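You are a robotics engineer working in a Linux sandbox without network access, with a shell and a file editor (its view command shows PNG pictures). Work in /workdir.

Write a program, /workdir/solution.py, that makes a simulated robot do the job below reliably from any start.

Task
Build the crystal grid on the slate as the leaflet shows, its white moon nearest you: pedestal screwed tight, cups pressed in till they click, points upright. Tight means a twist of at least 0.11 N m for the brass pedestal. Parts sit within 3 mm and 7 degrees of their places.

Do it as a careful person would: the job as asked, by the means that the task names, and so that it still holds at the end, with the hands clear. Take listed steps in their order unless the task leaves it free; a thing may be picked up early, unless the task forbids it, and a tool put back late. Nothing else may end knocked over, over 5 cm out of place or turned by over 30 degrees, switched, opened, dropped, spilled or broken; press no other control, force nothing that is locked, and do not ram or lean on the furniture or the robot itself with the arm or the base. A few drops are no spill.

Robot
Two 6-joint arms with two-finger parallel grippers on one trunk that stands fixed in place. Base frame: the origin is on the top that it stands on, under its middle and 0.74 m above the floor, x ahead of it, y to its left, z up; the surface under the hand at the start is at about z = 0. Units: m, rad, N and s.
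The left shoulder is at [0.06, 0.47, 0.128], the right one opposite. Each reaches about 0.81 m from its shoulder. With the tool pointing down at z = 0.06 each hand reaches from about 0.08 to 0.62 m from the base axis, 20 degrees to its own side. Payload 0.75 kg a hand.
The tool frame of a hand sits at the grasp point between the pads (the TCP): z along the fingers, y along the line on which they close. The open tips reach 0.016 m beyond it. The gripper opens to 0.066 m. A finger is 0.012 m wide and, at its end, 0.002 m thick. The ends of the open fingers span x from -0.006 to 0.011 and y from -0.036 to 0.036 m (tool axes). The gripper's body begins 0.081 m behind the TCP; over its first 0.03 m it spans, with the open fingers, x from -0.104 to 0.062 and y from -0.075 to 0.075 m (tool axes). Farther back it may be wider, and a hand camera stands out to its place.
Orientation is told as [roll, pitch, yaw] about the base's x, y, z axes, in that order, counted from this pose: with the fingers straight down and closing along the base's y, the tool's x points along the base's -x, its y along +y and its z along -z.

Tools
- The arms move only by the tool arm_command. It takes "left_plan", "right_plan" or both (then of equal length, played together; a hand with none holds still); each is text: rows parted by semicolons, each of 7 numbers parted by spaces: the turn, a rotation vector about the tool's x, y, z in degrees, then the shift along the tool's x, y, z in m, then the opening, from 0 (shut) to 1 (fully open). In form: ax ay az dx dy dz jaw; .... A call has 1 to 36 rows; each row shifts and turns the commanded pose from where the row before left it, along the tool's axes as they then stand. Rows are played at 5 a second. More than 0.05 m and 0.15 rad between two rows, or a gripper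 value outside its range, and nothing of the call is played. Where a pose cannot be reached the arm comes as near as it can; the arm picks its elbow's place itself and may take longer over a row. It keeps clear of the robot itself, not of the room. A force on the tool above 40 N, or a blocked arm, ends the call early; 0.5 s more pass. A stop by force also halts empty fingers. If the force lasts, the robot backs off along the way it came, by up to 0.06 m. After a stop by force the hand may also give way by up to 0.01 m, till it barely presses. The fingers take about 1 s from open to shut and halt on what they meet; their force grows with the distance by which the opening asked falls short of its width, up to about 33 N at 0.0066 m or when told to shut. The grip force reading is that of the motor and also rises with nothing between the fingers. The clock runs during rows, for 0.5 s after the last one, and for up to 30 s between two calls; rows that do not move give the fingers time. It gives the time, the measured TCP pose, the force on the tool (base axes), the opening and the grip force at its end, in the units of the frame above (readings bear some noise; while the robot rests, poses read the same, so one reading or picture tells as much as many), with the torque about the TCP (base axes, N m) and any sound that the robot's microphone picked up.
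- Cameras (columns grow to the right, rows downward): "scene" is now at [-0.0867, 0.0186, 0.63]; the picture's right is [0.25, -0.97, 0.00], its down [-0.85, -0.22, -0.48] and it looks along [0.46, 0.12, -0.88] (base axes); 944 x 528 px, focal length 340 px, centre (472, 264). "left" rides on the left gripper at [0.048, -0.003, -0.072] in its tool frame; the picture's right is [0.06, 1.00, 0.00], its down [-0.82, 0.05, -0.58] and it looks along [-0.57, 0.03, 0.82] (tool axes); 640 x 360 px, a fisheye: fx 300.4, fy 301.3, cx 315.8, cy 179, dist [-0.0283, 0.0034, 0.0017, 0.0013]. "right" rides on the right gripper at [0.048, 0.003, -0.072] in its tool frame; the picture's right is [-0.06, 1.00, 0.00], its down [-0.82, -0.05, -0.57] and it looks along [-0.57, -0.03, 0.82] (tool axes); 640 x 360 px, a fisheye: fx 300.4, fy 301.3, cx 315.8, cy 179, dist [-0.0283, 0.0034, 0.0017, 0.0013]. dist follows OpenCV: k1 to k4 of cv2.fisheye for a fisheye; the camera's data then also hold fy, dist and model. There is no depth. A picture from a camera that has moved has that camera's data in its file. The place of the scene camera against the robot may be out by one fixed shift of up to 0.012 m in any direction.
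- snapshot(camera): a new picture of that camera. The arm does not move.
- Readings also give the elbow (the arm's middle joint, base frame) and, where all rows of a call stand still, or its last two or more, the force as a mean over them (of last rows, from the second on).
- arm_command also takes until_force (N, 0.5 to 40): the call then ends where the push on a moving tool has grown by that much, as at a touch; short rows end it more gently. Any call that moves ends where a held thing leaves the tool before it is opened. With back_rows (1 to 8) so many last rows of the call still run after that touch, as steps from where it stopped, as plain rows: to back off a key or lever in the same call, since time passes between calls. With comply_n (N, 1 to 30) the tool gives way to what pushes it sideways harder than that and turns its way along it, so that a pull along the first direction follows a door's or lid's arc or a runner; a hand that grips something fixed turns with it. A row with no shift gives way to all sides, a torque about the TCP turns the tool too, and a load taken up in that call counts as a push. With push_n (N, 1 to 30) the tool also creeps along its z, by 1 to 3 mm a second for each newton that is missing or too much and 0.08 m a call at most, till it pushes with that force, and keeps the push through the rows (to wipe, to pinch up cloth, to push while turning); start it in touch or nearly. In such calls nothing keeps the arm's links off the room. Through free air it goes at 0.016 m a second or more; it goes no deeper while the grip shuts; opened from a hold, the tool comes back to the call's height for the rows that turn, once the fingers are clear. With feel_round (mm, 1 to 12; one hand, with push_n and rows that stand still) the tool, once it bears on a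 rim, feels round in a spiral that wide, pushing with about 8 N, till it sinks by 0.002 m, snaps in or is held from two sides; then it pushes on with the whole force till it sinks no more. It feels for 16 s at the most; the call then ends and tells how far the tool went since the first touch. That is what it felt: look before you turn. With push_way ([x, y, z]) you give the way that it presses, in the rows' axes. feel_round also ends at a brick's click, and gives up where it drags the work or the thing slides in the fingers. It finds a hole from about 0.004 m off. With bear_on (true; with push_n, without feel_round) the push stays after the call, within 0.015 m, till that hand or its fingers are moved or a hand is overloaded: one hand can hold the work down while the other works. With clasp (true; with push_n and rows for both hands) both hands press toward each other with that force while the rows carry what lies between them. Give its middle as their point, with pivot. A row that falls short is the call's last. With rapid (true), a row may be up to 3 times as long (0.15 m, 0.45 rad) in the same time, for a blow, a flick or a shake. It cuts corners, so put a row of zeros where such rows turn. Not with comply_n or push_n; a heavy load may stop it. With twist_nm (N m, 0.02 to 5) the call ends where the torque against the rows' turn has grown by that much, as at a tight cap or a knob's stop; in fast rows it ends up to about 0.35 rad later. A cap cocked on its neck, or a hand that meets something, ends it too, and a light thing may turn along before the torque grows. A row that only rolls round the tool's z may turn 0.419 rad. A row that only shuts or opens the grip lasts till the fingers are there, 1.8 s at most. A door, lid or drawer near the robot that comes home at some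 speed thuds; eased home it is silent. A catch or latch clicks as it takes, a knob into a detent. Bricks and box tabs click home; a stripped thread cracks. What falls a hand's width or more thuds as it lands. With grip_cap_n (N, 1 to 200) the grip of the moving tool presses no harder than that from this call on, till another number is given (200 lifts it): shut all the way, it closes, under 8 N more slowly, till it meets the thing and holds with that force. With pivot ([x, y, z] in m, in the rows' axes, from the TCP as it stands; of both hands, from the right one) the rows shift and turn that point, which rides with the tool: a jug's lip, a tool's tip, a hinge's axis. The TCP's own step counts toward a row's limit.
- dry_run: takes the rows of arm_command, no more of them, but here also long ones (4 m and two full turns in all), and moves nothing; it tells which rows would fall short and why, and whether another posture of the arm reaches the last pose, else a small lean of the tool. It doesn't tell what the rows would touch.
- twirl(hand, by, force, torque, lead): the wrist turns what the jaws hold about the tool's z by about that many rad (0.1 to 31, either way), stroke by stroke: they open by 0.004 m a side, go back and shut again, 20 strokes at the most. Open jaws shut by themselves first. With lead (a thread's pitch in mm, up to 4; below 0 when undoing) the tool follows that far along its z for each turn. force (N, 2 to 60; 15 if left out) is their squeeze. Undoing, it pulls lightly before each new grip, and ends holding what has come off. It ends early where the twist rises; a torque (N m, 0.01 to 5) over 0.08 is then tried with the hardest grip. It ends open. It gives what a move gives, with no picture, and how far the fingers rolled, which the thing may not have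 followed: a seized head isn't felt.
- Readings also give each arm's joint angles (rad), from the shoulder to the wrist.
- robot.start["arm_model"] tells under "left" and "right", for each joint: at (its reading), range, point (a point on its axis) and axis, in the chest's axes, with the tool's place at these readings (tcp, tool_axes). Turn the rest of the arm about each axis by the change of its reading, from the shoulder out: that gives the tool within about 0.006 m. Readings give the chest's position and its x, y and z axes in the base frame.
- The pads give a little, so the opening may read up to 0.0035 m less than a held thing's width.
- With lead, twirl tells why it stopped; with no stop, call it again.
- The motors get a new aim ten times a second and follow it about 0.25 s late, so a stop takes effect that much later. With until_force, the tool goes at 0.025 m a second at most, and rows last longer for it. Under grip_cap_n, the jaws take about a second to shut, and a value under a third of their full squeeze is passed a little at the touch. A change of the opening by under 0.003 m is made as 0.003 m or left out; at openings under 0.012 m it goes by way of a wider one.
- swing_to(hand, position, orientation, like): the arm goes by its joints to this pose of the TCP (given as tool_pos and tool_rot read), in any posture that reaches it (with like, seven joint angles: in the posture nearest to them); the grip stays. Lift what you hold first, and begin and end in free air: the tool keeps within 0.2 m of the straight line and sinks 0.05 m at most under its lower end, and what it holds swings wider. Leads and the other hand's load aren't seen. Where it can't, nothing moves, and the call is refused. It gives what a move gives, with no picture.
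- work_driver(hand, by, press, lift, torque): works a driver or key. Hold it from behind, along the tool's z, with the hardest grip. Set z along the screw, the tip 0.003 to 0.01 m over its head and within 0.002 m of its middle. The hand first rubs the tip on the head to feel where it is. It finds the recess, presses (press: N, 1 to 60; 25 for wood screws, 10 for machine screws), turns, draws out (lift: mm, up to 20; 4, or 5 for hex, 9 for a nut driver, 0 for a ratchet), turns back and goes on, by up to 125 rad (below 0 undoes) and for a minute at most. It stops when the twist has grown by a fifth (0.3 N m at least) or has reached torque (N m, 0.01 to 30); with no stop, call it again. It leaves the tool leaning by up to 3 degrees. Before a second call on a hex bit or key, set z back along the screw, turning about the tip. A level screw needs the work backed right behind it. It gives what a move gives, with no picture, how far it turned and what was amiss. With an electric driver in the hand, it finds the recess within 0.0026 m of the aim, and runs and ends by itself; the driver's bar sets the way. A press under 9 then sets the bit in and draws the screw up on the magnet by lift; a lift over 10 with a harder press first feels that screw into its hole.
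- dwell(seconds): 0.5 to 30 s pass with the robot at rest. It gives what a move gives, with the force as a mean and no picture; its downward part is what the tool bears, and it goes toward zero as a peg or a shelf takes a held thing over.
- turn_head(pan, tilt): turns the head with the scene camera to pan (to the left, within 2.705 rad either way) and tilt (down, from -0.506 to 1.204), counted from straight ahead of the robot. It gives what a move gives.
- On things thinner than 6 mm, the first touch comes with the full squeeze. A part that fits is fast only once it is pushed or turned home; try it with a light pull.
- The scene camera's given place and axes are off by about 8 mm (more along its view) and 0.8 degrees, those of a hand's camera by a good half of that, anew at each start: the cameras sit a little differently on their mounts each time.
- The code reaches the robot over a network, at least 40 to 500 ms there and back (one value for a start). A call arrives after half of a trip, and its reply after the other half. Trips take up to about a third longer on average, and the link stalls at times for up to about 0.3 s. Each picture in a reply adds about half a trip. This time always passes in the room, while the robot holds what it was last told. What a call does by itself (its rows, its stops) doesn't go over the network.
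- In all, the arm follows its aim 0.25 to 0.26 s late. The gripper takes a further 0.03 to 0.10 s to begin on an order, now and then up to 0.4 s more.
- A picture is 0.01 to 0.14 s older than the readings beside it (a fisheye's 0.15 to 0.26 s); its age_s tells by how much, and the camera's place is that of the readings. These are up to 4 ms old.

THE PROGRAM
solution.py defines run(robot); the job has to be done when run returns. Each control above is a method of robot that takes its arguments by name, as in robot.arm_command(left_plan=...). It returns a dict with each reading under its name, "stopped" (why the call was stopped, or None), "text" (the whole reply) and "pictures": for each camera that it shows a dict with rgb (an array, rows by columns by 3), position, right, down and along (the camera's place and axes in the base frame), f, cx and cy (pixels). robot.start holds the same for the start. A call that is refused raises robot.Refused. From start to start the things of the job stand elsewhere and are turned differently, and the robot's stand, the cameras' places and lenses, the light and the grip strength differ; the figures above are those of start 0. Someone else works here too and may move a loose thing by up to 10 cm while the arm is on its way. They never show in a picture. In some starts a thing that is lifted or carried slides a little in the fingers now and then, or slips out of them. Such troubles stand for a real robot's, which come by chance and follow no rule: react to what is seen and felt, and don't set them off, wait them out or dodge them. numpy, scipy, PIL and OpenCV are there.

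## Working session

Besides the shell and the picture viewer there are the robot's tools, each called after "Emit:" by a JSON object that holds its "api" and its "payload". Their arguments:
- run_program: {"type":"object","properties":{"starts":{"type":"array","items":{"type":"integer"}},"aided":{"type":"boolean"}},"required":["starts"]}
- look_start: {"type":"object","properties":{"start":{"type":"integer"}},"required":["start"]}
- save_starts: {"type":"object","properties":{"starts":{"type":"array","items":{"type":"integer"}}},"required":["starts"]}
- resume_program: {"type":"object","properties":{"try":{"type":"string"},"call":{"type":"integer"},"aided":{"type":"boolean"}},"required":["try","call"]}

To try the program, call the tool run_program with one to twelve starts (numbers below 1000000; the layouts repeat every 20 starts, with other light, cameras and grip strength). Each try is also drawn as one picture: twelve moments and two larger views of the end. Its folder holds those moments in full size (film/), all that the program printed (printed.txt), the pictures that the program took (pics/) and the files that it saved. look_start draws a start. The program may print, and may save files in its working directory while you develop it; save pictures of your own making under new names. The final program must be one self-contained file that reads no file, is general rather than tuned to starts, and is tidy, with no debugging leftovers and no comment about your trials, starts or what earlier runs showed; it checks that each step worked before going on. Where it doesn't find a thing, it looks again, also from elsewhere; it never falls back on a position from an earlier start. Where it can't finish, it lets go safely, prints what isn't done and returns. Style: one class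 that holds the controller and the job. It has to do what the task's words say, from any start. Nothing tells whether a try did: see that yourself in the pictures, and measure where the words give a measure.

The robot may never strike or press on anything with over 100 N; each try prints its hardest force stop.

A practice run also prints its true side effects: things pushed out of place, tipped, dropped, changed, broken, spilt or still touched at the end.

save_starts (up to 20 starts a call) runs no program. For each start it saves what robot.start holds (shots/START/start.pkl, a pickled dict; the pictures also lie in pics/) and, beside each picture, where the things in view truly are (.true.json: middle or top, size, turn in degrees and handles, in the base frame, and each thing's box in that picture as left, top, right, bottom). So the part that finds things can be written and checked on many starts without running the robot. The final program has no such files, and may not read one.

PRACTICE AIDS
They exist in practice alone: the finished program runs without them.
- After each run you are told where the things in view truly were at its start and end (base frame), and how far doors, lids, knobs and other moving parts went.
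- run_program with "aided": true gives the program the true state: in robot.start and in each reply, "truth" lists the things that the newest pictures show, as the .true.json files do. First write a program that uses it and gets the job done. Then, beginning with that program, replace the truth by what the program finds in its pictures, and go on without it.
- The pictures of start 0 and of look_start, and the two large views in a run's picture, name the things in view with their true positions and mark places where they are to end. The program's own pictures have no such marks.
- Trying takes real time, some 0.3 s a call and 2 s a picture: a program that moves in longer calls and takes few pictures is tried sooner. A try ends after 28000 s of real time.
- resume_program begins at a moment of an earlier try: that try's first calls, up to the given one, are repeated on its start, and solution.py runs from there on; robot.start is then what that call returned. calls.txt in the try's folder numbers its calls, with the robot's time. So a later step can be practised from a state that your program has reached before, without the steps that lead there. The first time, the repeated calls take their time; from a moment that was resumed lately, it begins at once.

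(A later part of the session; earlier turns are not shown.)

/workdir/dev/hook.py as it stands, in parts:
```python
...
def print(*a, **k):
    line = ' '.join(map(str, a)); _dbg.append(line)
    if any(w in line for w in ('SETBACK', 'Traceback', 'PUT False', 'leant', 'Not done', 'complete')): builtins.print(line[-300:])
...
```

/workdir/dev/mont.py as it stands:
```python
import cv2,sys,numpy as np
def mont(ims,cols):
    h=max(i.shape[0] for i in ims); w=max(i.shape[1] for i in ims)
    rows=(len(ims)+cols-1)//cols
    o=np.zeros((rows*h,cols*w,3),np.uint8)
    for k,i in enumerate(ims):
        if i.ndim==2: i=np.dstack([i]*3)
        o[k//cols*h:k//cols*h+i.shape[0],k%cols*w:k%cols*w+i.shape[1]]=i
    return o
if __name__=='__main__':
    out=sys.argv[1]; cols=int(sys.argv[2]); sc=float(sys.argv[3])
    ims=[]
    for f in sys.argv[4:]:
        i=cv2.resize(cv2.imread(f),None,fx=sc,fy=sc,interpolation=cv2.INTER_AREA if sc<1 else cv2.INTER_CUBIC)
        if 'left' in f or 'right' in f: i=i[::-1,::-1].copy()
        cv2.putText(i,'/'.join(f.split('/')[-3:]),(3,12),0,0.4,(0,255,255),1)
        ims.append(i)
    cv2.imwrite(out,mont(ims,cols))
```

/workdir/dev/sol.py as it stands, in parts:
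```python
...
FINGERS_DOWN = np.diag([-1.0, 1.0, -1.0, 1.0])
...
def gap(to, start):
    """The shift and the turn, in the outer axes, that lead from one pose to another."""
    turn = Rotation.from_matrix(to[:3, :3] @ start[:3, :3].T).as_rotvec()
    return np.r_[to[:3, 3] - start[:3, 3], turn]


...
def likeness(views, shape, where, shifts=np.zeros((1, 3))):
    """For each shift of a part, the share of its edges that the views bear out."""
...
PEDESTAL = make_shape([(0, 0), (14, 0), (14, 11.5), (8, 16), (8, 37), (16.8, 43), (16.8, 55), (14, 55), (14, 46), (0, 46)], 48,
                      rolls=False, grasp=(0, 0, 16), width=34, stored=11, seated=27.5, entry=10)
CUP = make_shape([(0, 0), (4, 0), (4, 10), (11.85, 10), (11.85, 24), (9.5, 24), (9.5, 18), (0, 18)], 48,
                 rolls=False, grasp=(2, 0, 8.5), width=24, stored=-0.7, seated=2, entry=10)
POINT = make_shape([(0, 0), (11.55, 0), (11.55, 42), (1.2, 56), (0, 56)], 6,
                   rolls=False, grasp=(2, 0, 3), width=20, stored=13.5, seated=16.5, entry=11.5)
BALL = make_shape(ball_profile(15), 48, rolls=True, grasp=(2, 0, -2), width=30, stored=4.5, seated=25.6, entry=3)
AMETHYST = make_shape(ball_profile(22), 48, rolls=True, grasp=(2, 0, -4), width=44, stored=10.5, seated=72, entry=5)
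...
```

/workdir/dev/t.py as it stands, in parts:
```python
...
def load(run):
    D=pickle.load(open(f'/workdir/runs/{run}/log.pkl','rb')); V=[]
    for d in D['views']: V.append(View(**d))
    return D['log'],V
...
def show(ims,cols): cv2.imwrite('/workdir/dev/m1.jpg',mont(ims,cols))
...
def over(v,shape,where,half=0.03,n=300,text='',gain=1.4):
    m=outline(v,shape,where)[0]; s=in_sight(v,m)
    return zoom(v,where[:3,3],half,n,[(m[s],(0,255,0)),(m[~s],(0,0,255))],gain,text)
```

View /workdir/dev/m1.jpg

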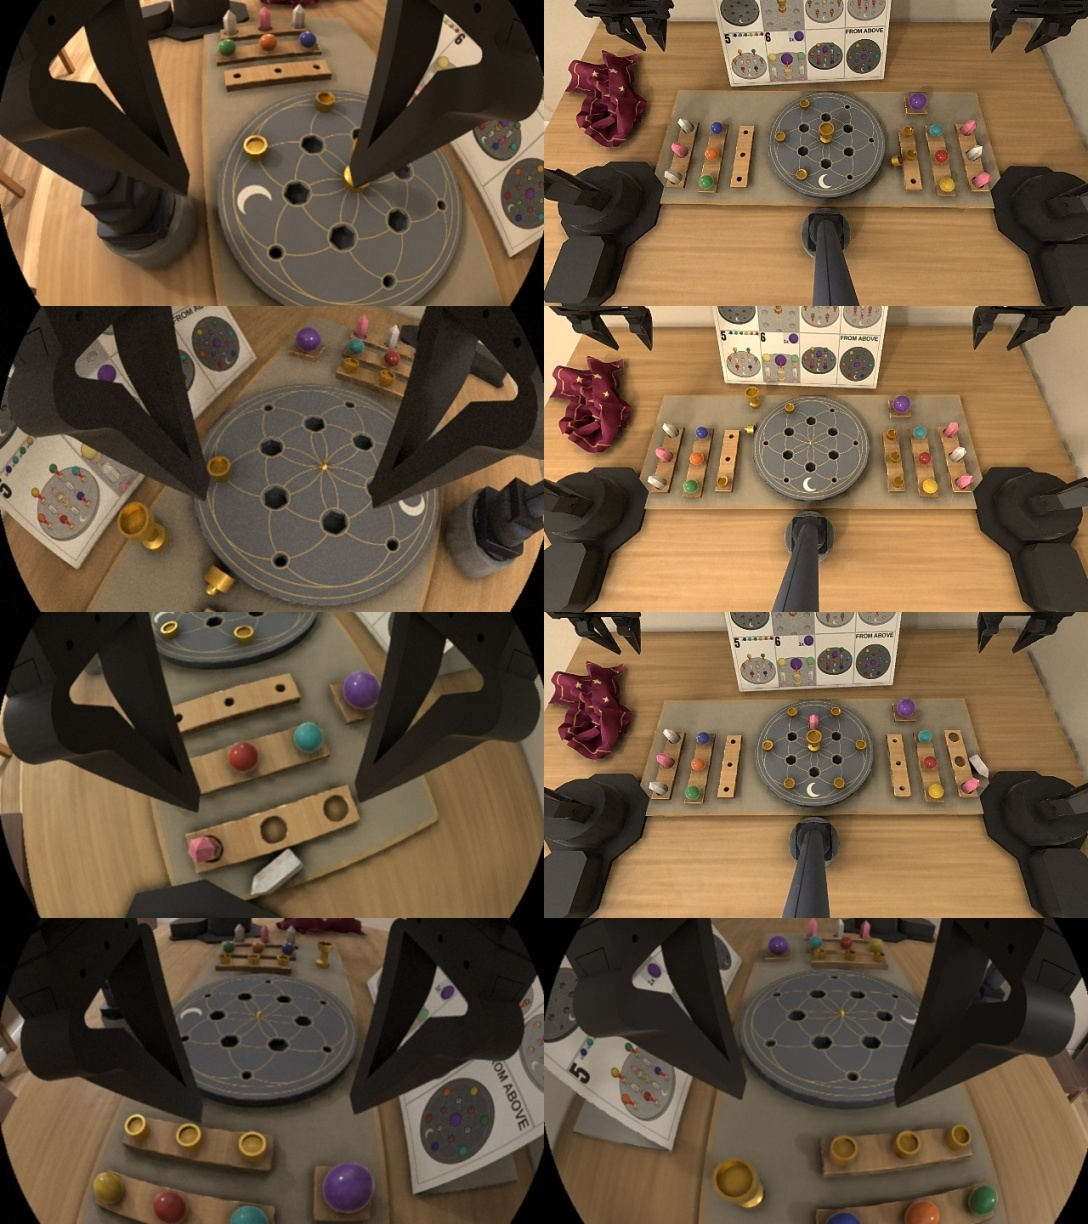

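```bash
cd /workdir/dev; cat > b12.py <<'E'
from t import *
SH=dict(pedestal=PEDESTAL,cup=CUP,pink=POINT,white=POINT,amethyst=AMETHYST)
A=[]
for s in (0,1,2,3,4,6,7,8,9,11,16):
    log,V=load(f'014_start{s}'); o=[]
    for i,v in enumerate([v for v in V if getattr(v,'what','')=='held']):
        sh=SH.get(v.part,BALL)
        if sh.rolls: continue
        d=gap(FINGERS_DOWN@inv(v.tool)@v.where,FINGERS_DOWN@v.held)*U; l=likeness([v],sh,v.where)[0]
        if norm(d[:3])>1.6 or abs(d[4])>1.6 or l<0.45: o.append((i,v.part,d[[0,2,4]].round(1).tolist(),round(l,2))); A.append((l,s,v,sh))
    print(s,*o)
A.sort(key=lambda a:a[0])
show([over(v,sh,v.where,0.03,300,f'{s} {v.call} {l:.2f}') for l,s,v,sh in A[:8]],4)
E
python3 b12.py | sed 's/np.float64//g'; grep -c snap ../runs/014_start*/dbg.txt | tr '\n' ' '
```

```text
0
1
2 (9, 'pink', [0.5, -1.7, 0.4], (0.56))
3 (7, 'pink', [0.7, -2.3, 0.4], (0.57)) (10, 'white', [-0.5, 0.2, 2.0], (0.19))
4 (8, 'pink', [0.5, -2.1, -0.2], (0.56))
6
7
8
9 (4, 'cup', [0.1, -1.5, -0.3], (0.3)) (6, 'cup', [0.5, -0.5, -0.7], (0.25)) (7, 'pink', [1.2, -2.2, -2.2], (0.52)) (9, 'pink', [2.0, -2.5, -0.3], (0.53))
11
16 (7, 'pink', [-0.2, -2.2, -0.2], (0.58))
../runs/014_start0/dbg.txt:5 ../runs/014_start1/dbg.txt:6 ../runs/014_start11/dbg.txt:6 ../runs/014_start16/dbg.txt:6 ../runs/014_start2/dbg.txt:6 ../runs/014_start3/dbg.txt:5 ../runs/014_start4/dbg.txt:6 ../runs/014_start5/dbg.txt:0 ../runs/014_start6/dbg.txt:6 ../runs/014_start7/dbg.txt:6 ../runs/014_start8/dbg.txt:5 ../runs/014_start9/dbg.txt:5 
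```

View /workdir/dev/m1.jpg

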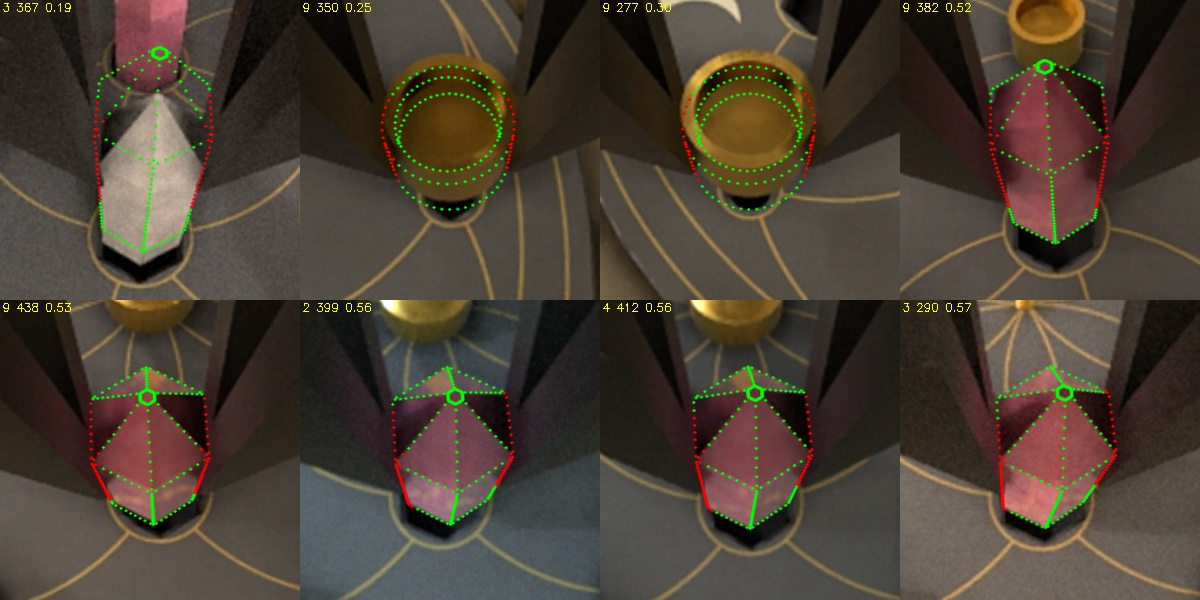

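```bash
cd /workdir && ls && wc -l src/*.py dev/*.py && cat src/10_geom.py src/20_const.py
```

```text
dev
pics
runs
shots
solution.py
src
start0
    12 src/10_geom.py
    28 src/20_const.py
   221 src/30_fun.py
   143 src/35_see.py
   203 src/50_ctl.py
   170 src/60_job.py
    19 dev/a1.py
    32 dev/a2.py
    18 dev/a3.py
    15 dev/a4.py
    10 dev/a4b.py
    26 dev/a5.py
    24 dev/a6.py
     8 dev/b1.py
    18 dev/b10.py
    12 dev/b11.py
    13 dev/b12.py
     6 dev/b2.py
     7 dev/b3.py
    16 dev/b4.py
    20 dev/b5.py
    11 dev/b6.py
     3 dev/b7.py
     5 dev/b8.py
    21 dev/b9.py
    32 dev/base0.py
    15 dev/e1.py
    24 dev/e2.py
    59 dev/e3.py
    22 dev/e4.py
    26 dev/e5.py
    20 dev/e6.py
    11 dev/e7.py
    17 dev/e8.py
    46 dev/hook.py
    18 dev/mont.py
   777 dev/sol.py
    36 dev/t.py
   107 dev/v0.py
  2271 total
import itertools
from types import SimpleNamespace

import cv2
import numpy as np
from numpy.linalg import inv, norm
from scipy.spatial.transform import Rotation

MM = 0.001
DEG = np.pi / 180
UP = np.array([0.0, 0.0, 1.0])

# The robot.
SIDE = {"left": 1, "right": -1}
FINGERS_DOWN = np.diag([-1.0, 1.0, -1.0, 1.0])
FULL_OPENING = 66 * MM
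REAL_JOINTS = [0, 1, 3, 4, 5, 6]
JOINT_STIFFNESS = np.array([43.0, 265.0, 227.0, 78.0, 37.0, 10.4])
FISHEYE_CENTRE_SHIFT = np.array([1.25, 0.8])
# How far an arm's foot (6), its last five joints and its camera's seat (6) may be off.
ARM_DOUBT = np.array([0.03, 0.03, 0.02, 0.015, 0.015, 0.03, 0.02, 0.02, 0.06, 0.06, 0.06,
                      0.005, 0.005, 0.005, 0.008, 0.008, 0.008])

# The slate: its frame lies in the middle of its top, with x pointing away from the moon.
SLATE_RADIUS = 140 * MM
SLATE_HEIGHT = 25 * MM
SPOKES = np.array([[np.cos(a), np.sin(a), 0.0] for a in np.arange(12) * 30 * DEG])
SOCKETS = 62 * MM * SPOKES[0::2]
HOLES = 108 * MM * SPOKES[1::2]
GOLD_CIRCLES = np.array([(0, 0, radius * MM) for radius in (61.75, 123.8, 133.8)]
                        + [(x, y, radius * MM) for x, y, _ in SOCKETS for radius in (61.75, 14.2)]
                        + [(x, y, 7.7 * MM) for x, y, _ in HOLES])

PARKING = np.array([0.34, 0.36, 0.22])
# Tool poses (x, y, z, yaw, lean about x and y) from which the left hand studies the slate.
CALIBRATION_POSES = [(0.05, 0.22, 0.14, -1.7, -0.1, 0.0), (-0.06, 0.2, 0.13, -1.0, 0.15, -0.1),
                     (0.0, 0.08, 0.09, -1.5, 0.25, 0.2), (-0.06, 0.03, 0.07, -0.7, -0.25, -0.2),
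                     (-0.04, -0.03, 0.08, 0.5, -0.15, 0.1), (0.03, 0.0, 0.08, 0.0, 0.0, 0.3),
                     (-0.04, 0.04, 0.07, 0.1, 0.25, -0.15), (0.04, 0.05, 0.09, -1.9, -0.25, 0.1)]
```

```bash
cd /workdir && cat src/30_fun.py src/35_see.py
```

```text
# ---------------------------------------------------------------- poses and kinematics

def pose(shift=(0, 0, 0), turn=(0, 0, 0)):
    """A 4x4 pose from a shift and a rotation vector."""
    result = np.eye(4)
    result[:3, :3] = cv2.Rodrigues(np.array(turn, float))[0]
    result[:3, 3] = shift
    return result


def apply(frame, points):
    return np.asarray(points) @ frame[:3, :3].T + frame[:3, 3]


def gap(to, start):
    """The shift and the turn, in the outer axes, that lead from one pose to another."""
    turn = Rotation.from_matrix(to[:3, :3] @ start[:3, :3].T).as_rotvec()
    return np.r_[to[:3, 3] - start[:3, 3], turn]


def nudge(start, step):
    """The pose shifted by step[:3] and turned in place by step[3:]; undoes gap."""
    result = pose(start[:3, 3] + step[:3], step[3:])
    result[:3, :3] = result[:3, :3] @ start[:3, :3]
    return result


def raised(frame, height):
    return pose(UP * height) @ frame


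def hand_pose(position, yaw=0.0, lean=(0.0, 0.0)):
    """The tool pointing down with its camera facing along yaw, leant about x and y."""
    return pose(position, (*lean, 0)) @ pose(turn=UP * yaw) @ FINGERS_DOWN


def yaw_of(frame):
    return np.arctan2(-frame[0, 1], frame[1, 1])


def tilt_of(frame):
    return np.arccos(np.clip(frame[2, 2], -1, 1))


def wrap(angle, period=2 * np.pi):
    return (angle + period / 2) % period - period / 2


def unit(vectors):
    return vectors / (norm(vectors, axis=-1, keepdims=True) + 1e-12)


def slopes(function, size, step=1e-6):
    """A function's value at zero and its Jacobian there."""
    value = function(np.zeros(size))
    return value, np.array([function(e * step) - value for e in np.eye(size)]).T / step


def forward(chain, angles):
    """The tool's pose in the base frame at these joint angles, and its Jacobian."""
    frame, axes, points = np.eye(4), [], []
    for axis, point, angle in zip(chain.axes, chain.points, angles - chain.angles):
        axes.append(frame[:3, :3] @ axis)
        points.append(apply(frame, point))
        link = pose(turn=axis * angle)
        link[:3, 3] = point - link[:3, :3] @ point
        frame = frame @ link
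    tool = frame @ chain.tool
    return tool, np.hstack([np.cross(axes, tool[:3, 3] - points), axes]).T


def inverse(chain, tool, angles):
    """The joint angles near the given ones that put the tool at a pose, or None."""
    for _ in range(40):
        reached, jacobian = forward(chain, angles)
        miss = gap(tool, reached)
        if norm(miss) < 1e-6:
            return angles
        step = np.linalg.solve(jacobian.T @ jacobian + 1e-6 * np.eye(6), jacobian.T @ miss)
        angles = angles + step * min(1.0, 0.4 / np.abs(step).max())
    return None


# ---------------------------------------------------------------- cameras

def lens_factor(view, angle):
    return np.polyval([*view.bend[::-1], 1.0], angle ** 2)


def to_pixels(view, points):
    """Where points of the world show in a view."""
    local = (np.asarray(points) - view.pose[:3, 3]) @ view.pose[:3, :3]
    if view.bend is None:
        return local[..., :2] / local[..., 2:] * view.focal + view.centre
    off_axis = norm(local[..., :2], axis=-1, keepdims=True) + 1e-12
    angle = np.arctan2(off_axis, local[..., 2:])
    return local[..., :2] * angle * lens_factor(view, angle) / off_axis * view.focal + view.centre


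def to_rays(view, pixels):
    """Unit rays through pixels, in the camera's axes."""
    flat = (pixels - view.centre) / view.focal
    radius = norm(flat, axis=-1, keepdims=True) + 1e-12
    angle = np.arctan(radius)
    if view.bend is not None:
        for _ in range(6):
            angle = radius / lens_factor(view, angle)
    return np.concatenate([flat * np.sin(angle) / radius, np.cos(angle)], axis=-1)


def sample(image, pixels):
    """An image's values at a 1-D or 2-D array of pixel positions; 0 outside of it."""
    grid = np.asarray(pixels, np.float32)
    if grid.ndim == 2:
        return sample(image, grid[None])[0]
    return cv2.remap(image, grid[..., 0], grid[..., 1], cv2.INTER_LINEAR)


def on_plane(camera, rays):
    """Where rays of a camera meet the plane z = 0."""
    ways = rays @ camera[:3, :3].T
    return camera[:2, 3] - ways[..., :2] * camera[2, 3] / np.minimum(ways[..., 2:], -1e-3)


# ---------------------------------------------------------------- seeing the slate

def gold_lines(view):
    """Rays to the middles of thin golden lines, and to a pixel across and along them."""
    red, green, blue = cv2.split(view.rgb)
    gold = blur(red + 0.5 * green - 0.7 * blue, 0.7 if view.bend is None else 1.2)
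    dx, dy, dxx, dyy, dxy = (cv2.Sobel(gold, cv2.CV_32F, i, j) / (8 if i + j == 1 else 4)
                             for i, j in ((1, 0), (0, 1), (2, 0), (0, 2), (1, 1)))
    spread = np.hypot((dxx - dyy) / 2, dxy)
    across, along = (dxx + dyy) / 2 - spread, (dxx + dyy) / 2 + spread
    angle = 0.5 * np.arctan2(-2 * dxy, dyy - dxx)
    offset = -(dx * np.cos(angle) + dy * np.sin(angle)) / np.minimum(across, -1e-6)
    crest = ((np.abs(offset) < 0.55) & (np.abs(along) < -0.45 * across)
             & (-across > 0.03 * (blur(green, 3) + 15))
             & (blur(red - blue, 1) > blur(red - blue, 4) + 1))
    crest[:3] = crest[-3:] = crest[:, :3] = crest[:, -3:] = False
    normals = np.c_[np.cos(angle[crest]), np.sin(angle[crest])]
    pixels = np.argwhere(crest)[:, ::-1] + normals * offset[crest][:, None]
    return to_rays(view, np.stack([pixels, pixels + normals, pixels + normals[:, ::-1] * (1, -1)]))


def blur(image, sigma):
    return cv2.GaussianBlur(image, (0, 0), sigma)


def search_slate(camera, lines, reach, turns):
    """Poses of the camera over the slate, best first, found by sliding its pattern around."""
    cell = 2 * MM
    inner, outer = int(SLATE_RADIUS / cell), int((SLATE_RADIUS + reach) / cell)
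    cells = np.round(on_plane(camera, lines[0]) / cell).astype(int)
    cells = cells[(np.abs(cells) <= outer).all(axis=1)] + outer
    seen = np.zeros((2 * outer + 1,) * 2, np.float32)
    seen[cells[:, 1], cells[:, 0]] = 1
    seen, found = blur(seen, 1), []
    for turn in turns:
        drawn = np.zeros((2 * inner + 1,) * 2, np.float32)
        middles = GOLD_CIRCLES[:, :2] @ pose(turn=UP * turn)[:2, :2].T / cell + inner
        for middle, radius in zip(middles, GOLD_CIRCLES[:, 2] / cell):
            cv2.circle(drawn, np.round(middle * 16).astype(int), int(radius * 16), 1, shift=4)
        match = cv2.matchTemplate(seen, blur(drawn, 0.7) - blur(drawn, 3), cv2.TM_CCORR)
        _, score, _, corner = cv2.minMaxLoc(match)
        shift = (np.array(corner) + inner - outer) * cell
        found.append((score, inv(pose((*shift, 0), UP * turn)) @ camera))
    return [camera for _, camera in sorted(found, key=lambda item: -item[0])]


def fit_slate(camera, lines):
    """Refines a camera's pose over the slate; also gives how many line pixels agree."""
    agreeing = 0
    for slack in (8, 5, 3, 2, 1.5, 1, 0.6, 0.4, 0.3):
        near = norm(on_plane(camera, lines[0]), axis=1) < SLATE_RADIUS + 5 * MM
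        spot, beside, ahead = on_plane(camera, lines[:, near])
        tangent = unit(ahead - spot)
        pixel = np.abs(((beside - spot) * tangent[:, ::-1] * (1, -1)).sum(axis=1)) + 1e-9
        spokes = spot[:, None] - GOLD_CIRCLES[:, :2]
        length = np.hypot(spokes[..., 0], spokes[..., 1])
        askew = np.abs(np.einsum("pcx,px->pc", spokes, tangent)) / length
        cost = np.abs(length - GOLD_CIRCLES[:, 2]) + 0.05 * np.maximum(askew - 0.25, 0)
        miss = cost.min(axis=1) / pixel
        keep = miss < 4 * slack
        if keep.sum() < 30:
            return camera, 0
        circles, rays = GOLD_CIRCLES[cost.argmin(axis=1)[keep]], lines[0, near][keep]
        weight = 1 / (1 + (miss[keep] / slack) ** 2) / pixel[keep]
        value, jacobian = slopes(lambda step: weight * (
            norm(on_plane(nudge(camera, step), rays) - circles[:, :2], axis=1) - circles[:, 2]), 6)
        damping = np.diag([3e4] * 3 + [3e3] * 3) * slack ** 2
        camera = nudge(camera, -np.linalg.solve(jacobian.T @ jacobian + damping, jacobian.T @ value))
        agreeing = int((miss < 0.7).sum())
    return camera, agreeing


def find_slate(view, expected, reach, turns):
    """The slate's pose in the world as a view shows it, and how many line pixels agree."""
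    lines = gold_lines(view)
    guesses = [inv(expected) @ view.pose]
    if reach:
        guesses = search_slate(guesses[0], lines, reach, turns)[:2]
    camera, agreeing = max((fit_slate(guess, lines) for guess in guesses), key=lambda fit: fit[1])
    if reach:
        camera, agreeing = fit_slate(camera, lines)
    return view.pose @ inv(camera), agreeing


def given_pose(picture):
    axes = np.transpose([picture["right"], picture["down"], picture["along"]])
    return pose(picture["position"], Rotation.from_matrix(axes).as_rotvec())


def make_view(picture, camera, tool=None, width=None):
    """A picture together with its lens, the camera's true pose and the hand that carries it."""
    rgb, bend = picture["rgb"].astype(np.float32), picture.get("dist")
    centre = np.array([picture["cx"], picture["cy"]])
    return SimpleNamespace(rgb=rgb, contrast=contrast_of(rgb), pose=camera, tool=tool, width=width, bend=bend,
                           focal=np.array([picture["f"], picture.get("fy", picture["f"])]),
                           centre=centre - 0.5 if bend is None else centre + FISHEYE_CENTRE_SHIFT)

# ---------------------------------------------------------------- seeing the parts

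def make_shape(profile, sides, **facts):
    """The edges of a solid with so many sides around a profile of (radius, height) in mm."""
    profile = np.array(profile, float)
    radius, height = profile.max(axis=0)
    body = cv2.fillPoly(np.zeros((256, 128), np.uint8), [np.round(4 * profile).astype(int)], 1)
    line = np.vstack([np.linspace(a, b, int(norm(b - a) / 2) + 2)[:-1]
                      for a, b in zip(profile, profile[1:])] + [profile[-1]])
    turn = np.arange(49) * 2 * np.pi / 48
    stretch = np.cos(np.pi / sides) / np.cos(turn % (2 * np.pi / sides) - np.pi / sides)
    ring = np.c_[stretch * np.cos(turn), stretch * np.sin(turn), 0 * turn]
    mesh = (line[:, None, :1] * ring + (line[:, None, 1:] - height / 2) * UP) * MM
    faces = unit(np.cross(mesh[1:, 1:] - mesh[:-1, :-1], mesh[1:, :-1] - mesh[:-1, 1:]))
    level = mesh[1:-1, :-1], mesh[1:-1, 1:], faces[:-1], faces[1:]
    upright = mesh[:-1, :-1], mesh[1:, :-1], faces, np.roll(faces, 1, axis=1)
    starts, ends, near, far = (np.vstack([a.reshape(-1, 3), b.reshape(-1, 3)])
                               for a, b in zip(level, upright))
    return SimpleNamespace(middles=(starts + ends) / 2, spans=ends - starts, faces=np.array([near, far]),
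                           sharp=(near * far).sum(axis=1) < np.cos(25 * DEG), body=cv2.erode(body, None),
                           sides=sides, radius=radius * MM, height=height * MM, **facts)


def in_sight(view, points):
    """Which points lie within a view and clear of its own fingers."""
    pixels = to_pixels(view, points)
    seen = ((pixels > 2) & (pixels < np.array(view.rgb.shape[1::-1]) - 3)).all(axis=-1)
    seen &= unit(points - view.pose[:3, 3]) @ view.pose[:3, 2] > np.cos(62 * DEG)
    if view.tool is None:
        return seen
    eye, local = (apply(inv(view.tool), p) / MM for p in (view.pose[:3, 3], points))
    at_tips = eye + (local - eye) * (FINGER_TIPS / MM - eye[2]) / np.maximum(local[..., 2:] - eye[2], 1)
    ahead, aside = at_tips[..., 0], np.abs(at_tips[..., 1]) - view.width / MM / 2
    return seen & ~((aside > np.maximum(-0.36 * ahead - 2, -1)) & (ahead < np.maximum(12 - 0.6 * aside, -18))
                    & (np.abs(local[..., 1]) > view.width / MM / 2 - 1))


def outline(view, shape, where):
    """The edges that a part shows in a view: their middles, ways across and lengths."""
    rays = unit(apply(inv(where), view.pose[:3, 3]) - shape.middles)
    near, far = (shape.faces * rays).sum(axis=2) > 0
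    drawn = (near != far) | (shape.sharp & near)
    middles, spans, rays = shape.middles[drawn], shape.spans[drawn], rays[drawn]
    along = np.where(shape.sharp[drawn, None], spans, np.cross(rays, shape.faces[:, drawn].sum(axis=0)))
    across = unit(np.cross(along, rays))
    lengths = np.abs((np.cross(across, rays) * spans).sum(axis=1))
    path = middles[:, None] + rays[:, None] * np.geomspace(1.5, 50, 16)[:, None] * MM
    in_body = np.stack([norm(path[..., :2], axis=2), path[..., 2] + shape.height / 2], axis=2) * 4 / MM
    clear = ~sample(shape.body, in_body).any(axis=1) | (shape.sides == 6)
    middles, across = apply(where, middles), across @ where[:3, :3].T
    return middles[clear], across[clear], lengths[clear]


def edge_strength(view, points, across):
    """How sharply a view's colour changes at points: across an edge, and in all."""
    pixels = to_pixels(view, points)
    along = np.cross(across, points - view.pose[:3, 3])
    y, x = np.moveaxis(unit(to_pixels(view, points + MM * along) - pixels), -1, 0)
    xx, xy, yy = np.moveaxis(sample(view.contrast, pixels), -1, 0)
    return np.sqrt(np.abs(xx * x * x - 2 * xy * x * y + yy * y * y)), np.sqrt(xx + yy)


def likeness(views, shape, where, shifts=np.zeros((1, 3))):
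    """For each shift of a part, the share of its edges that the views bear out."""
    agreeing, expected = 0, 0
    for view in views:
        middles, across, lengths = outline(view, shape, where)
        crossing, total = edge_strength(view, middles + shifts[:, None], across)
        seen = lengths * in_sight(view, middles)
        agreeing += (crossing / (total + 1e-6)) ** 16 * total / (total + FAINT_EDGE) @ seen
        expected += seen.sum() + 0.2 * (lengths - seen).sum()
    return agreeing / expected


def fit_part(views, shape, where, doubt):
    """Draws a part's outline onto the edges in the views; doubt is the covariance of its pose."""
    start, steps = where, np.linspace(-1, 1, 41)
    for slack in np.array([1.2, 1.0, 0.8, 0.6, 0.5, 0.4, 0.3, 0.3]) * MM:
        stiffness, pull = inv(doubt), inv(doubt) @ gap(start, where)
        for view in views:
            middles, across, lengths = outline(view, shape, where)
            coarseness = max(1.0, norm(where[:3, 3] - view.pose[:3, 3]) / 0.1)
            offsets = steps * 3 * slack * coarseness
            strength = edge_strength(view, middles + offsets[:, None, None] * across, across)[0]
            before, here, after = strength[:-2], strength[1:-1], strength[2:]
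            peaks = (here > before) & (here >= after)
            merit = peaks * here ** 2 / (here ** 2 + (4 * FAINT_EDGE) ** 2) / (1 + 9 * steps[1:-1, None] ** 2)
            best = merit.argmax(axis=0), np.arange(len(middles))
            bulge = np.maximum(2 * here - before - after, 1e-9)
            miss = offsets[1:-1][best[0]] + ((after - before) / bulge / 2)[best] * np.diff(offsets)[0]
            weight = merit[best] ** 2 * lengths * in_sight(view, middles) / (0.5 * coarseness) ** 2 / MM ** 3
            jacobian = np.c_[across, np.cross(middles - where[:3, 3], across)]
            stiffness = stiffness + jacobian.T * weight @ jacobian
            pull = pull + jacobian.T * weight @ miss
        where = nudge(where, np.linalg.solve(stiffness, pull))
    return where


def spread(shifts, turns, axes=np.eye(4)):
    """A pose's covariance from its doubt in mm along and in degrees about a frame's axes."""
    root = np.kron(np.eye(2), axes[:3, :3]) * np.r_[np.multiply(shifts, MM), np.multiply(turns, DEG)]
    return root @ root.T


def contrast_of(rgb):
    """The products xx, xy and yy of a picture's relative slopes in brightness and hue."""
    dx, dy = (cv2.Sobel(blur(rgb, 0.9), cv2.CV_32F, i, 1 - i) / 8 / (blur(rgb, 6) + 12) for i in (1, 0))
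    dx, dy = (2.5 * slope - 1.5 * slope.mean(axis=2, keepdims=True) for slope in (dx, dy))
    return np.dstack([(a * b).mean(axis=2) for a, b in ((dx, dx), (dx, dy), (dy, dy))])


def ball_profile(radius):
    return [(radius * np.sin(a), radius - radius * np.cos(a)) for a in np.linspace(0, np.pi, 37)]


FINGER_TIPS = 16 * MM
FAINT_EDGE = 0.008
PEDESTAL = make_shape([(0, 0), (14, 0), (14, 11.5), (8, 16), (8, 37), (16.8, 43), (16.8, 55), (14, 55), (14, 46), (0, 46)], 48,
                      rolls=False, grasp=(0, 0, 16), width=34, stored=11, seated=27.5, entry=10)
CUP = make_shape([(0, 0), (4, 0), (4, 10), (11.85, 10), (11.85, 24), (9.5, 24), (9.5, 18), (0, 18)], 48,
                 rolls=False, grasp=(2, 0, 8.5), width=24, stored=-0.7, seated=2, entry=10)
POINT = make_shape([(0, 0), (11.55, 0), (11.55, 42), (1.2, 56), (0, 56)], 6,
                   rolls=False, grasp=(2, 0, 3), width=20, stored=13.5, seated=16.5, entry=11.5)
BALL = make_shape(ball_profile(15), 48, rolls=True, grasp=(2, 0, -2), width=30, stored=4.5, seated=25.6, entry=3)
AMETHYST = make_shape(ball_profile(22), 48, rolls=True, grasp=(2, 0, -4), width=44, stored=10.5, seated=72, entry=5)
PADS = pose((0, 0, 8 * MM))
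ELBOW_BACK = 0.47
CARRY_HEIGHT = 0.11


class Setback(Exception):
    """A step did not work out."""


def search_part(views, shape, poses, reach):
    """The best of some poses of a part, each slid around on the level, and its likeness."""
    steps = np.arange(-reach, reach + MM, 1.2 * MM)
    shifts = np.array(list(itertools.product(steps, steps, [0])))
    scores = np.array([likeness(views, shape, where, shifts) for where in poses])
    best, shift = np.unravel_index(scores.argmax(), scores.shape)
    return pose(shifts[shift]) @ poses[best], scores.max()
```

```bash
cd /workdir && cat src/50_ctl.py
```

```text
class CrystalGrid:
    """Drives the two arms and builds the grid. Its world frame is the slate's at the start."""

    def __init__(self, robot):
        self.robot = robot
        self.readings = dict(robot.start)
        self.arms = {name: self.describe_arm(name) for name in SIDE}
        self.slate = np.eye(4)
        self.scene_to_world = np.eye(4)

    # ------------------------------------------------------------ the controller

    def describe_arm(self, name):
        start = self.robot.start
        model = start["arm_model"][name]
        chest = np.array(start["chest position"])
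        tool = pose(chest + model["tcp"],
                    Rotation.from_matrix(np.transpose(model["tool_axes"])).as_rotvec())
        chain = SimpleNamespace(axes=unit(np.array(model["axis"])[REAL_JOINTS]),
                                points=np.array(model["point"])[REAL_JOINTS] + chest,
                                angles=np.array(model["at"])[REAL_JOINTS],
                                limits=np.array(model["range"])[REAL_JOINTS], tool=tool)
        mount = inv(self.read_tool(name)) @ given_pose(start["pictures"][name])
        return SimpleNamespace(
            name=name, side=SIDE[name], chain=chain, given_mount=mount,
            foot=np.eye(4), offsets=np.zeros(6), mount=mount,
            angles=chain.angles, aim=None, aim_known=False, heading=np.zeros(6), bias=np.zeros(6),
            opening=FULL_OPENING, parked=False)

    def read_tool(self, name):
        turn = Rotation.from_euler("xyz", self.readings[name + "_tool_rot"]).as_rotvec()
        return pose(self.readings[name + "_tool_pos"], turn) @ FINGERS_DOWN

    def call(self, control, **arguments):
        reply = getattr(self.robot, control)(**arguments)
        self.readings.update(reply)
        for name, arm in self.arms.items():
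            coarse = np.array(self.readings[name + "_joint angles"])[REAL_JOINTS]
            fine = inverse(arm.chain, self.read_tool(name), coarse)
            arm.angles = coarse if fine is None or np.abs(fine - coarse).max() > 0.05 else fine
        return reply

    def tool(self, arm):
        """Where the tool truly is in the world."""
        return arm.foot @ forward(arm.chain, arm.angles + arm.offsets)[0]

    def width(self, arm):
        return self.readings[arm.name + "_width"]

    def solve(self, arm, tool, near=None):
        """The joint readings at which the tool truly is at this pose; None if out of reach."""
        near = arm.angles if near is None else near
        angles = inverse(arm.chain, inv(arm.foot) @ tool, near + arm.offsets)
        if angles is None:
            return None
        angles = angles - arm.offsets
        low, high = arm.chain.limits.T
        within = ((angles > low + 0.08) & (angles < high - 0.08)).all()
        return angles if within and angles[1] > -ELBOW_BACK else None

    def trail(self, arm, angles, heading):
        """How far the joints rest from their aim, by weight and by friction."""
        reach = norm(forward(arm.chain, angles)[0][:2, 3] - arm.chain.points[0, :2])
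        sag = np.array([0, 39 * reach, 10, 0, 0, 0])
        friction = np.array([4, 21 * reach, 6.5, 2.5, 2, 5])
        return (sag - friction * heading) / 1000 + arm.bias

    def play(self, arm, aims, **options):
        """Leads the arm's aim through these joint angles, in rows as long as are allowed."""
        rows, last = [], arm.aim
        for aim in aims:
            way = forward(arm.chain, (last + aim) / 2)[1] @ (aim - last)
            most = 0.14 if np.any(aim[:5] != last[:5]) else 0.4
            count = int(max(norm(way[:3]) / 0.047, norm(way[3:]) / most)) + 1
            for ahead in np.linspace(last, aim, count + 1)[1:]:
                step = gap(inv(forward(arm.chain, last)[0]) @ forward(arm.chain, ahead)[0], np.eye(4))
                row = [*step[3:] / DEG, *step[:3], arm.opening / FULL_OPENING]
                rows.append((" ".join(f"{value:.6f}" for value in row), ahead))
                last = ahead
        for first in range(0, len(rows), 36):
            plan, reached = zip(*rows[first:first + 36])
            reply = self.call("arm_command", **{arm.name + "_plan": "; ".join(plan)}, **options)
            arm.aim = reached[-1]
            if reply["stopped"] or "out of reach" in reply["text"]:
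                self.lose_aim(arm)
                raise Setback(reply["stopped"] or f"the {arm.name} arm fell short")
        return reply

    def lose_aim(self, arm):
        """Takes a guess at the aim after the robot has changed it by itself."""
        arm.aim = arm.angles - self.trail(arm, arm.angles, 0)
        arm.aim_known = False

    def move(self, arm, *goals, speed=0.2, rest=0, free=True):
        """Takes the tool along straight lines through true poses."""
        start, angles, aims = self.tool(arm), arm.angles, []
        for goal in goals:
            way = gap(goal, start)
            count = int(max(norm(way[:3]) / min(speed / 5, 0.036), norm(way[3:]) / 0.11)) + 1
            for index in range(1, count + 1):
                ahead = self.solve(arm, nudge(start, way * index / count), angles)
                if ahead is None:
                    raise Setback(f"the {arm.name} arm does not reach there")
                moving = np.abs(ahead - angles) > 0.0005
                arm.heading = np.where(moving, np.sign(ahead - angles), arm.heading)
                aims.append(ahead - self.trail(arm, ahead, arm.heading))
                angles = ahead
            start = goal
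        arm.parked = False
        reply = self.play(arm, aims + aims[-1:] * rest)
        if free:
            arm.bias = np.clip(arm.bias + 0.4 * (arm.angles - angles), -0.02, 0.02)
        return reply

    def settle(self, arm, goal, within=0.6 * MM, tries=6):
        """Inches the tool onto a pose that it has nearly reached."""
        for _ in range(tries):
            miss = gap(goal, self.tool(arm))
            if norm(miss[:2]) < within and abs(miss[2]) < within + MM and norm(miss[3:]) < DEG:
                return
            if norm(miss[3:]) > 0.8 * DEG or norm(miss[:3]) > 6 * MM:
                self.move(arm, goal, speed=0.05)
                continue
            jacobian = arm.foot[:3, :3] @ forward(arm.chain, arm.angles + arm.offsets)[1][:3, :3]
            step = np.r_[np.linalg.solve(jacobian, miss[:3]), 0, 0, 0]
            moving = np.abs(step) > 0.0006
            arm.heading = np.where(moving, np.sign(step), arm.heading)
            wanted = arm.angles + step
            self.play(arm, [np.where(moving, wanted - self.trail(arm, wanted, arm.heading), arm.aim)])
            arm.bias = np.clip(arm.bias + 0.6 * moving * (arm.angles - wanted), -0.02, 0.02)

    def press(self, arm, goal, forces):
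        """Aims beyond a pose so that the soft joints push there with these forces, one a row."""
        angles = self.solve(arm, goal)
        jacobian = arm.foot[:3, :3] @ forward(arm.chain, angles + arm.offsets)[1][:3]
        rest = angles - self.trail(arm, angles, arm.heading)
        return self.play(arm, [rest + jacobian.T @ force / JOINT_STIFFNESS for force in forces])

    def grip(self, arm, opening, **options):
        arm.opening = opening
        return self.play(arm, [arm.aim], **options)

    def swing(self, arm, tool):
        """Goes to a pose as the robot reads it, which makes the arm's aim known."""
        turn = Rotation.from_matrix((tool @ FINGERS_DOWN)[:3, :3]).as_euler("xyz")
        self.call("swing_to", hand=arm.name, position=tool[:3, 3].tolist(),
                  orientation=turn.tolist(), like=self.readings[arm.name + "_joint angles"])
        arm.aim, arm.aim_known = inverse(arm.chain, tool, arm.angles), True

    def look(self, arm=None):
        """A new view from a hand's camera, or from the head's."""
        name = arm.name if arm else "scene"
        picture = self.call("snapshot", camera=name)["pictures"][name]
        if arm is None:
            return make_view(picture, self.scene_to_world @ given_pose(picture))
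        return make_view(picture, self.tool(arm) @ arm.mount, self.tool(arm), self.width(arm))

    def calibrate(self, arm):
        """Learns the arm's and its camera's errors from views of the slate."""
        sightings, foot, errors = [], arm.foot, np.zeros(len(ARM_DOUBT))

        def adopt(values):
            arm.foot = nudge(np.eye(4), values[:6]) @ foot
            arm.offsets = np.r_[0, values[6:11]]
            arm.mount = nudge(arm.given_mount, values[11:])

        def misses(step):
            adopt(errors + step)
            return np.concatenate([(errors + step) / ARM_DOUBT] + [
                gap(camera @ inv(arm.mount), arm.foot @ forward(arm.chain, angles + arm.offsets)[0])
                * trust / np.repeat([0.15 * MM, 0.05 * DEG], 3) for angles, camera, trust in sightings])

        for x, y, z, yaw, roll, pitch in CALIBRATION_POSES:
            self.move(arm, hand_pose((x, y * arm.side, z), yaw * arm.side, (roll * arm.side, pitch)), rest=2)
            view = self.look(arm)
            slate, agreeing = find_slate(view, self.slate, 0.06, np.arange(-2, 3) * 3 * DEG)
            if agreeing > 400:
                sightings.append((arm.angles, inv(slate) @ view.pose, min(1.0, agreeing / 1500)))
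                for _ in range(3):
                    value, jacobian = slopes(misses, len(errors))
                    errors -= np.linalg.lstsq(jacobian, value, rcond=None)[0]
                adopt(errors)
            print(arm.name, agreeing, np.round(gap(slate, np.eye(4)) * [1e3, 1e3, 1e3, 57, 57, 57], 1), round((value ** 2).sum())) #DBG
        print(np.round(errors * 1e3, 1), np.round(np.sqrt(np.diag(inv(jacobian.T @ jacobian))) * 1e3, 1)) #DBG

    def park(self, arm):
        if not arm.parked:
            self.move(arm, arm.foot @ hand_pose(PARKING * (1, arm.side, 1)))
            arm.parked = True

    def get_ready(self):
        for arm in self.arms.values():
            self.swing(arm, hand_pose(PARKING * (1, arm.side, 1)))
        self.call("turn_head", pan=0.0, tilt=1.1)
        slate, agreeing = find_slate(self.look(), pose((0.25, 0, SLATE_HEIGHT)), 0.25, np.arange(-10, 10) * 3 * DEG)
        print(agreeing, slate) #DBG
        self.scene_to_world = inv(slate)
        for arm in self.arms.values():
            arm.foot = inv(pose((*slate[:2, 3], SLATE_HEIGHT), UP * yaw_of(slate)))
            self.calibrate(arm)
            self.park(arm)
```

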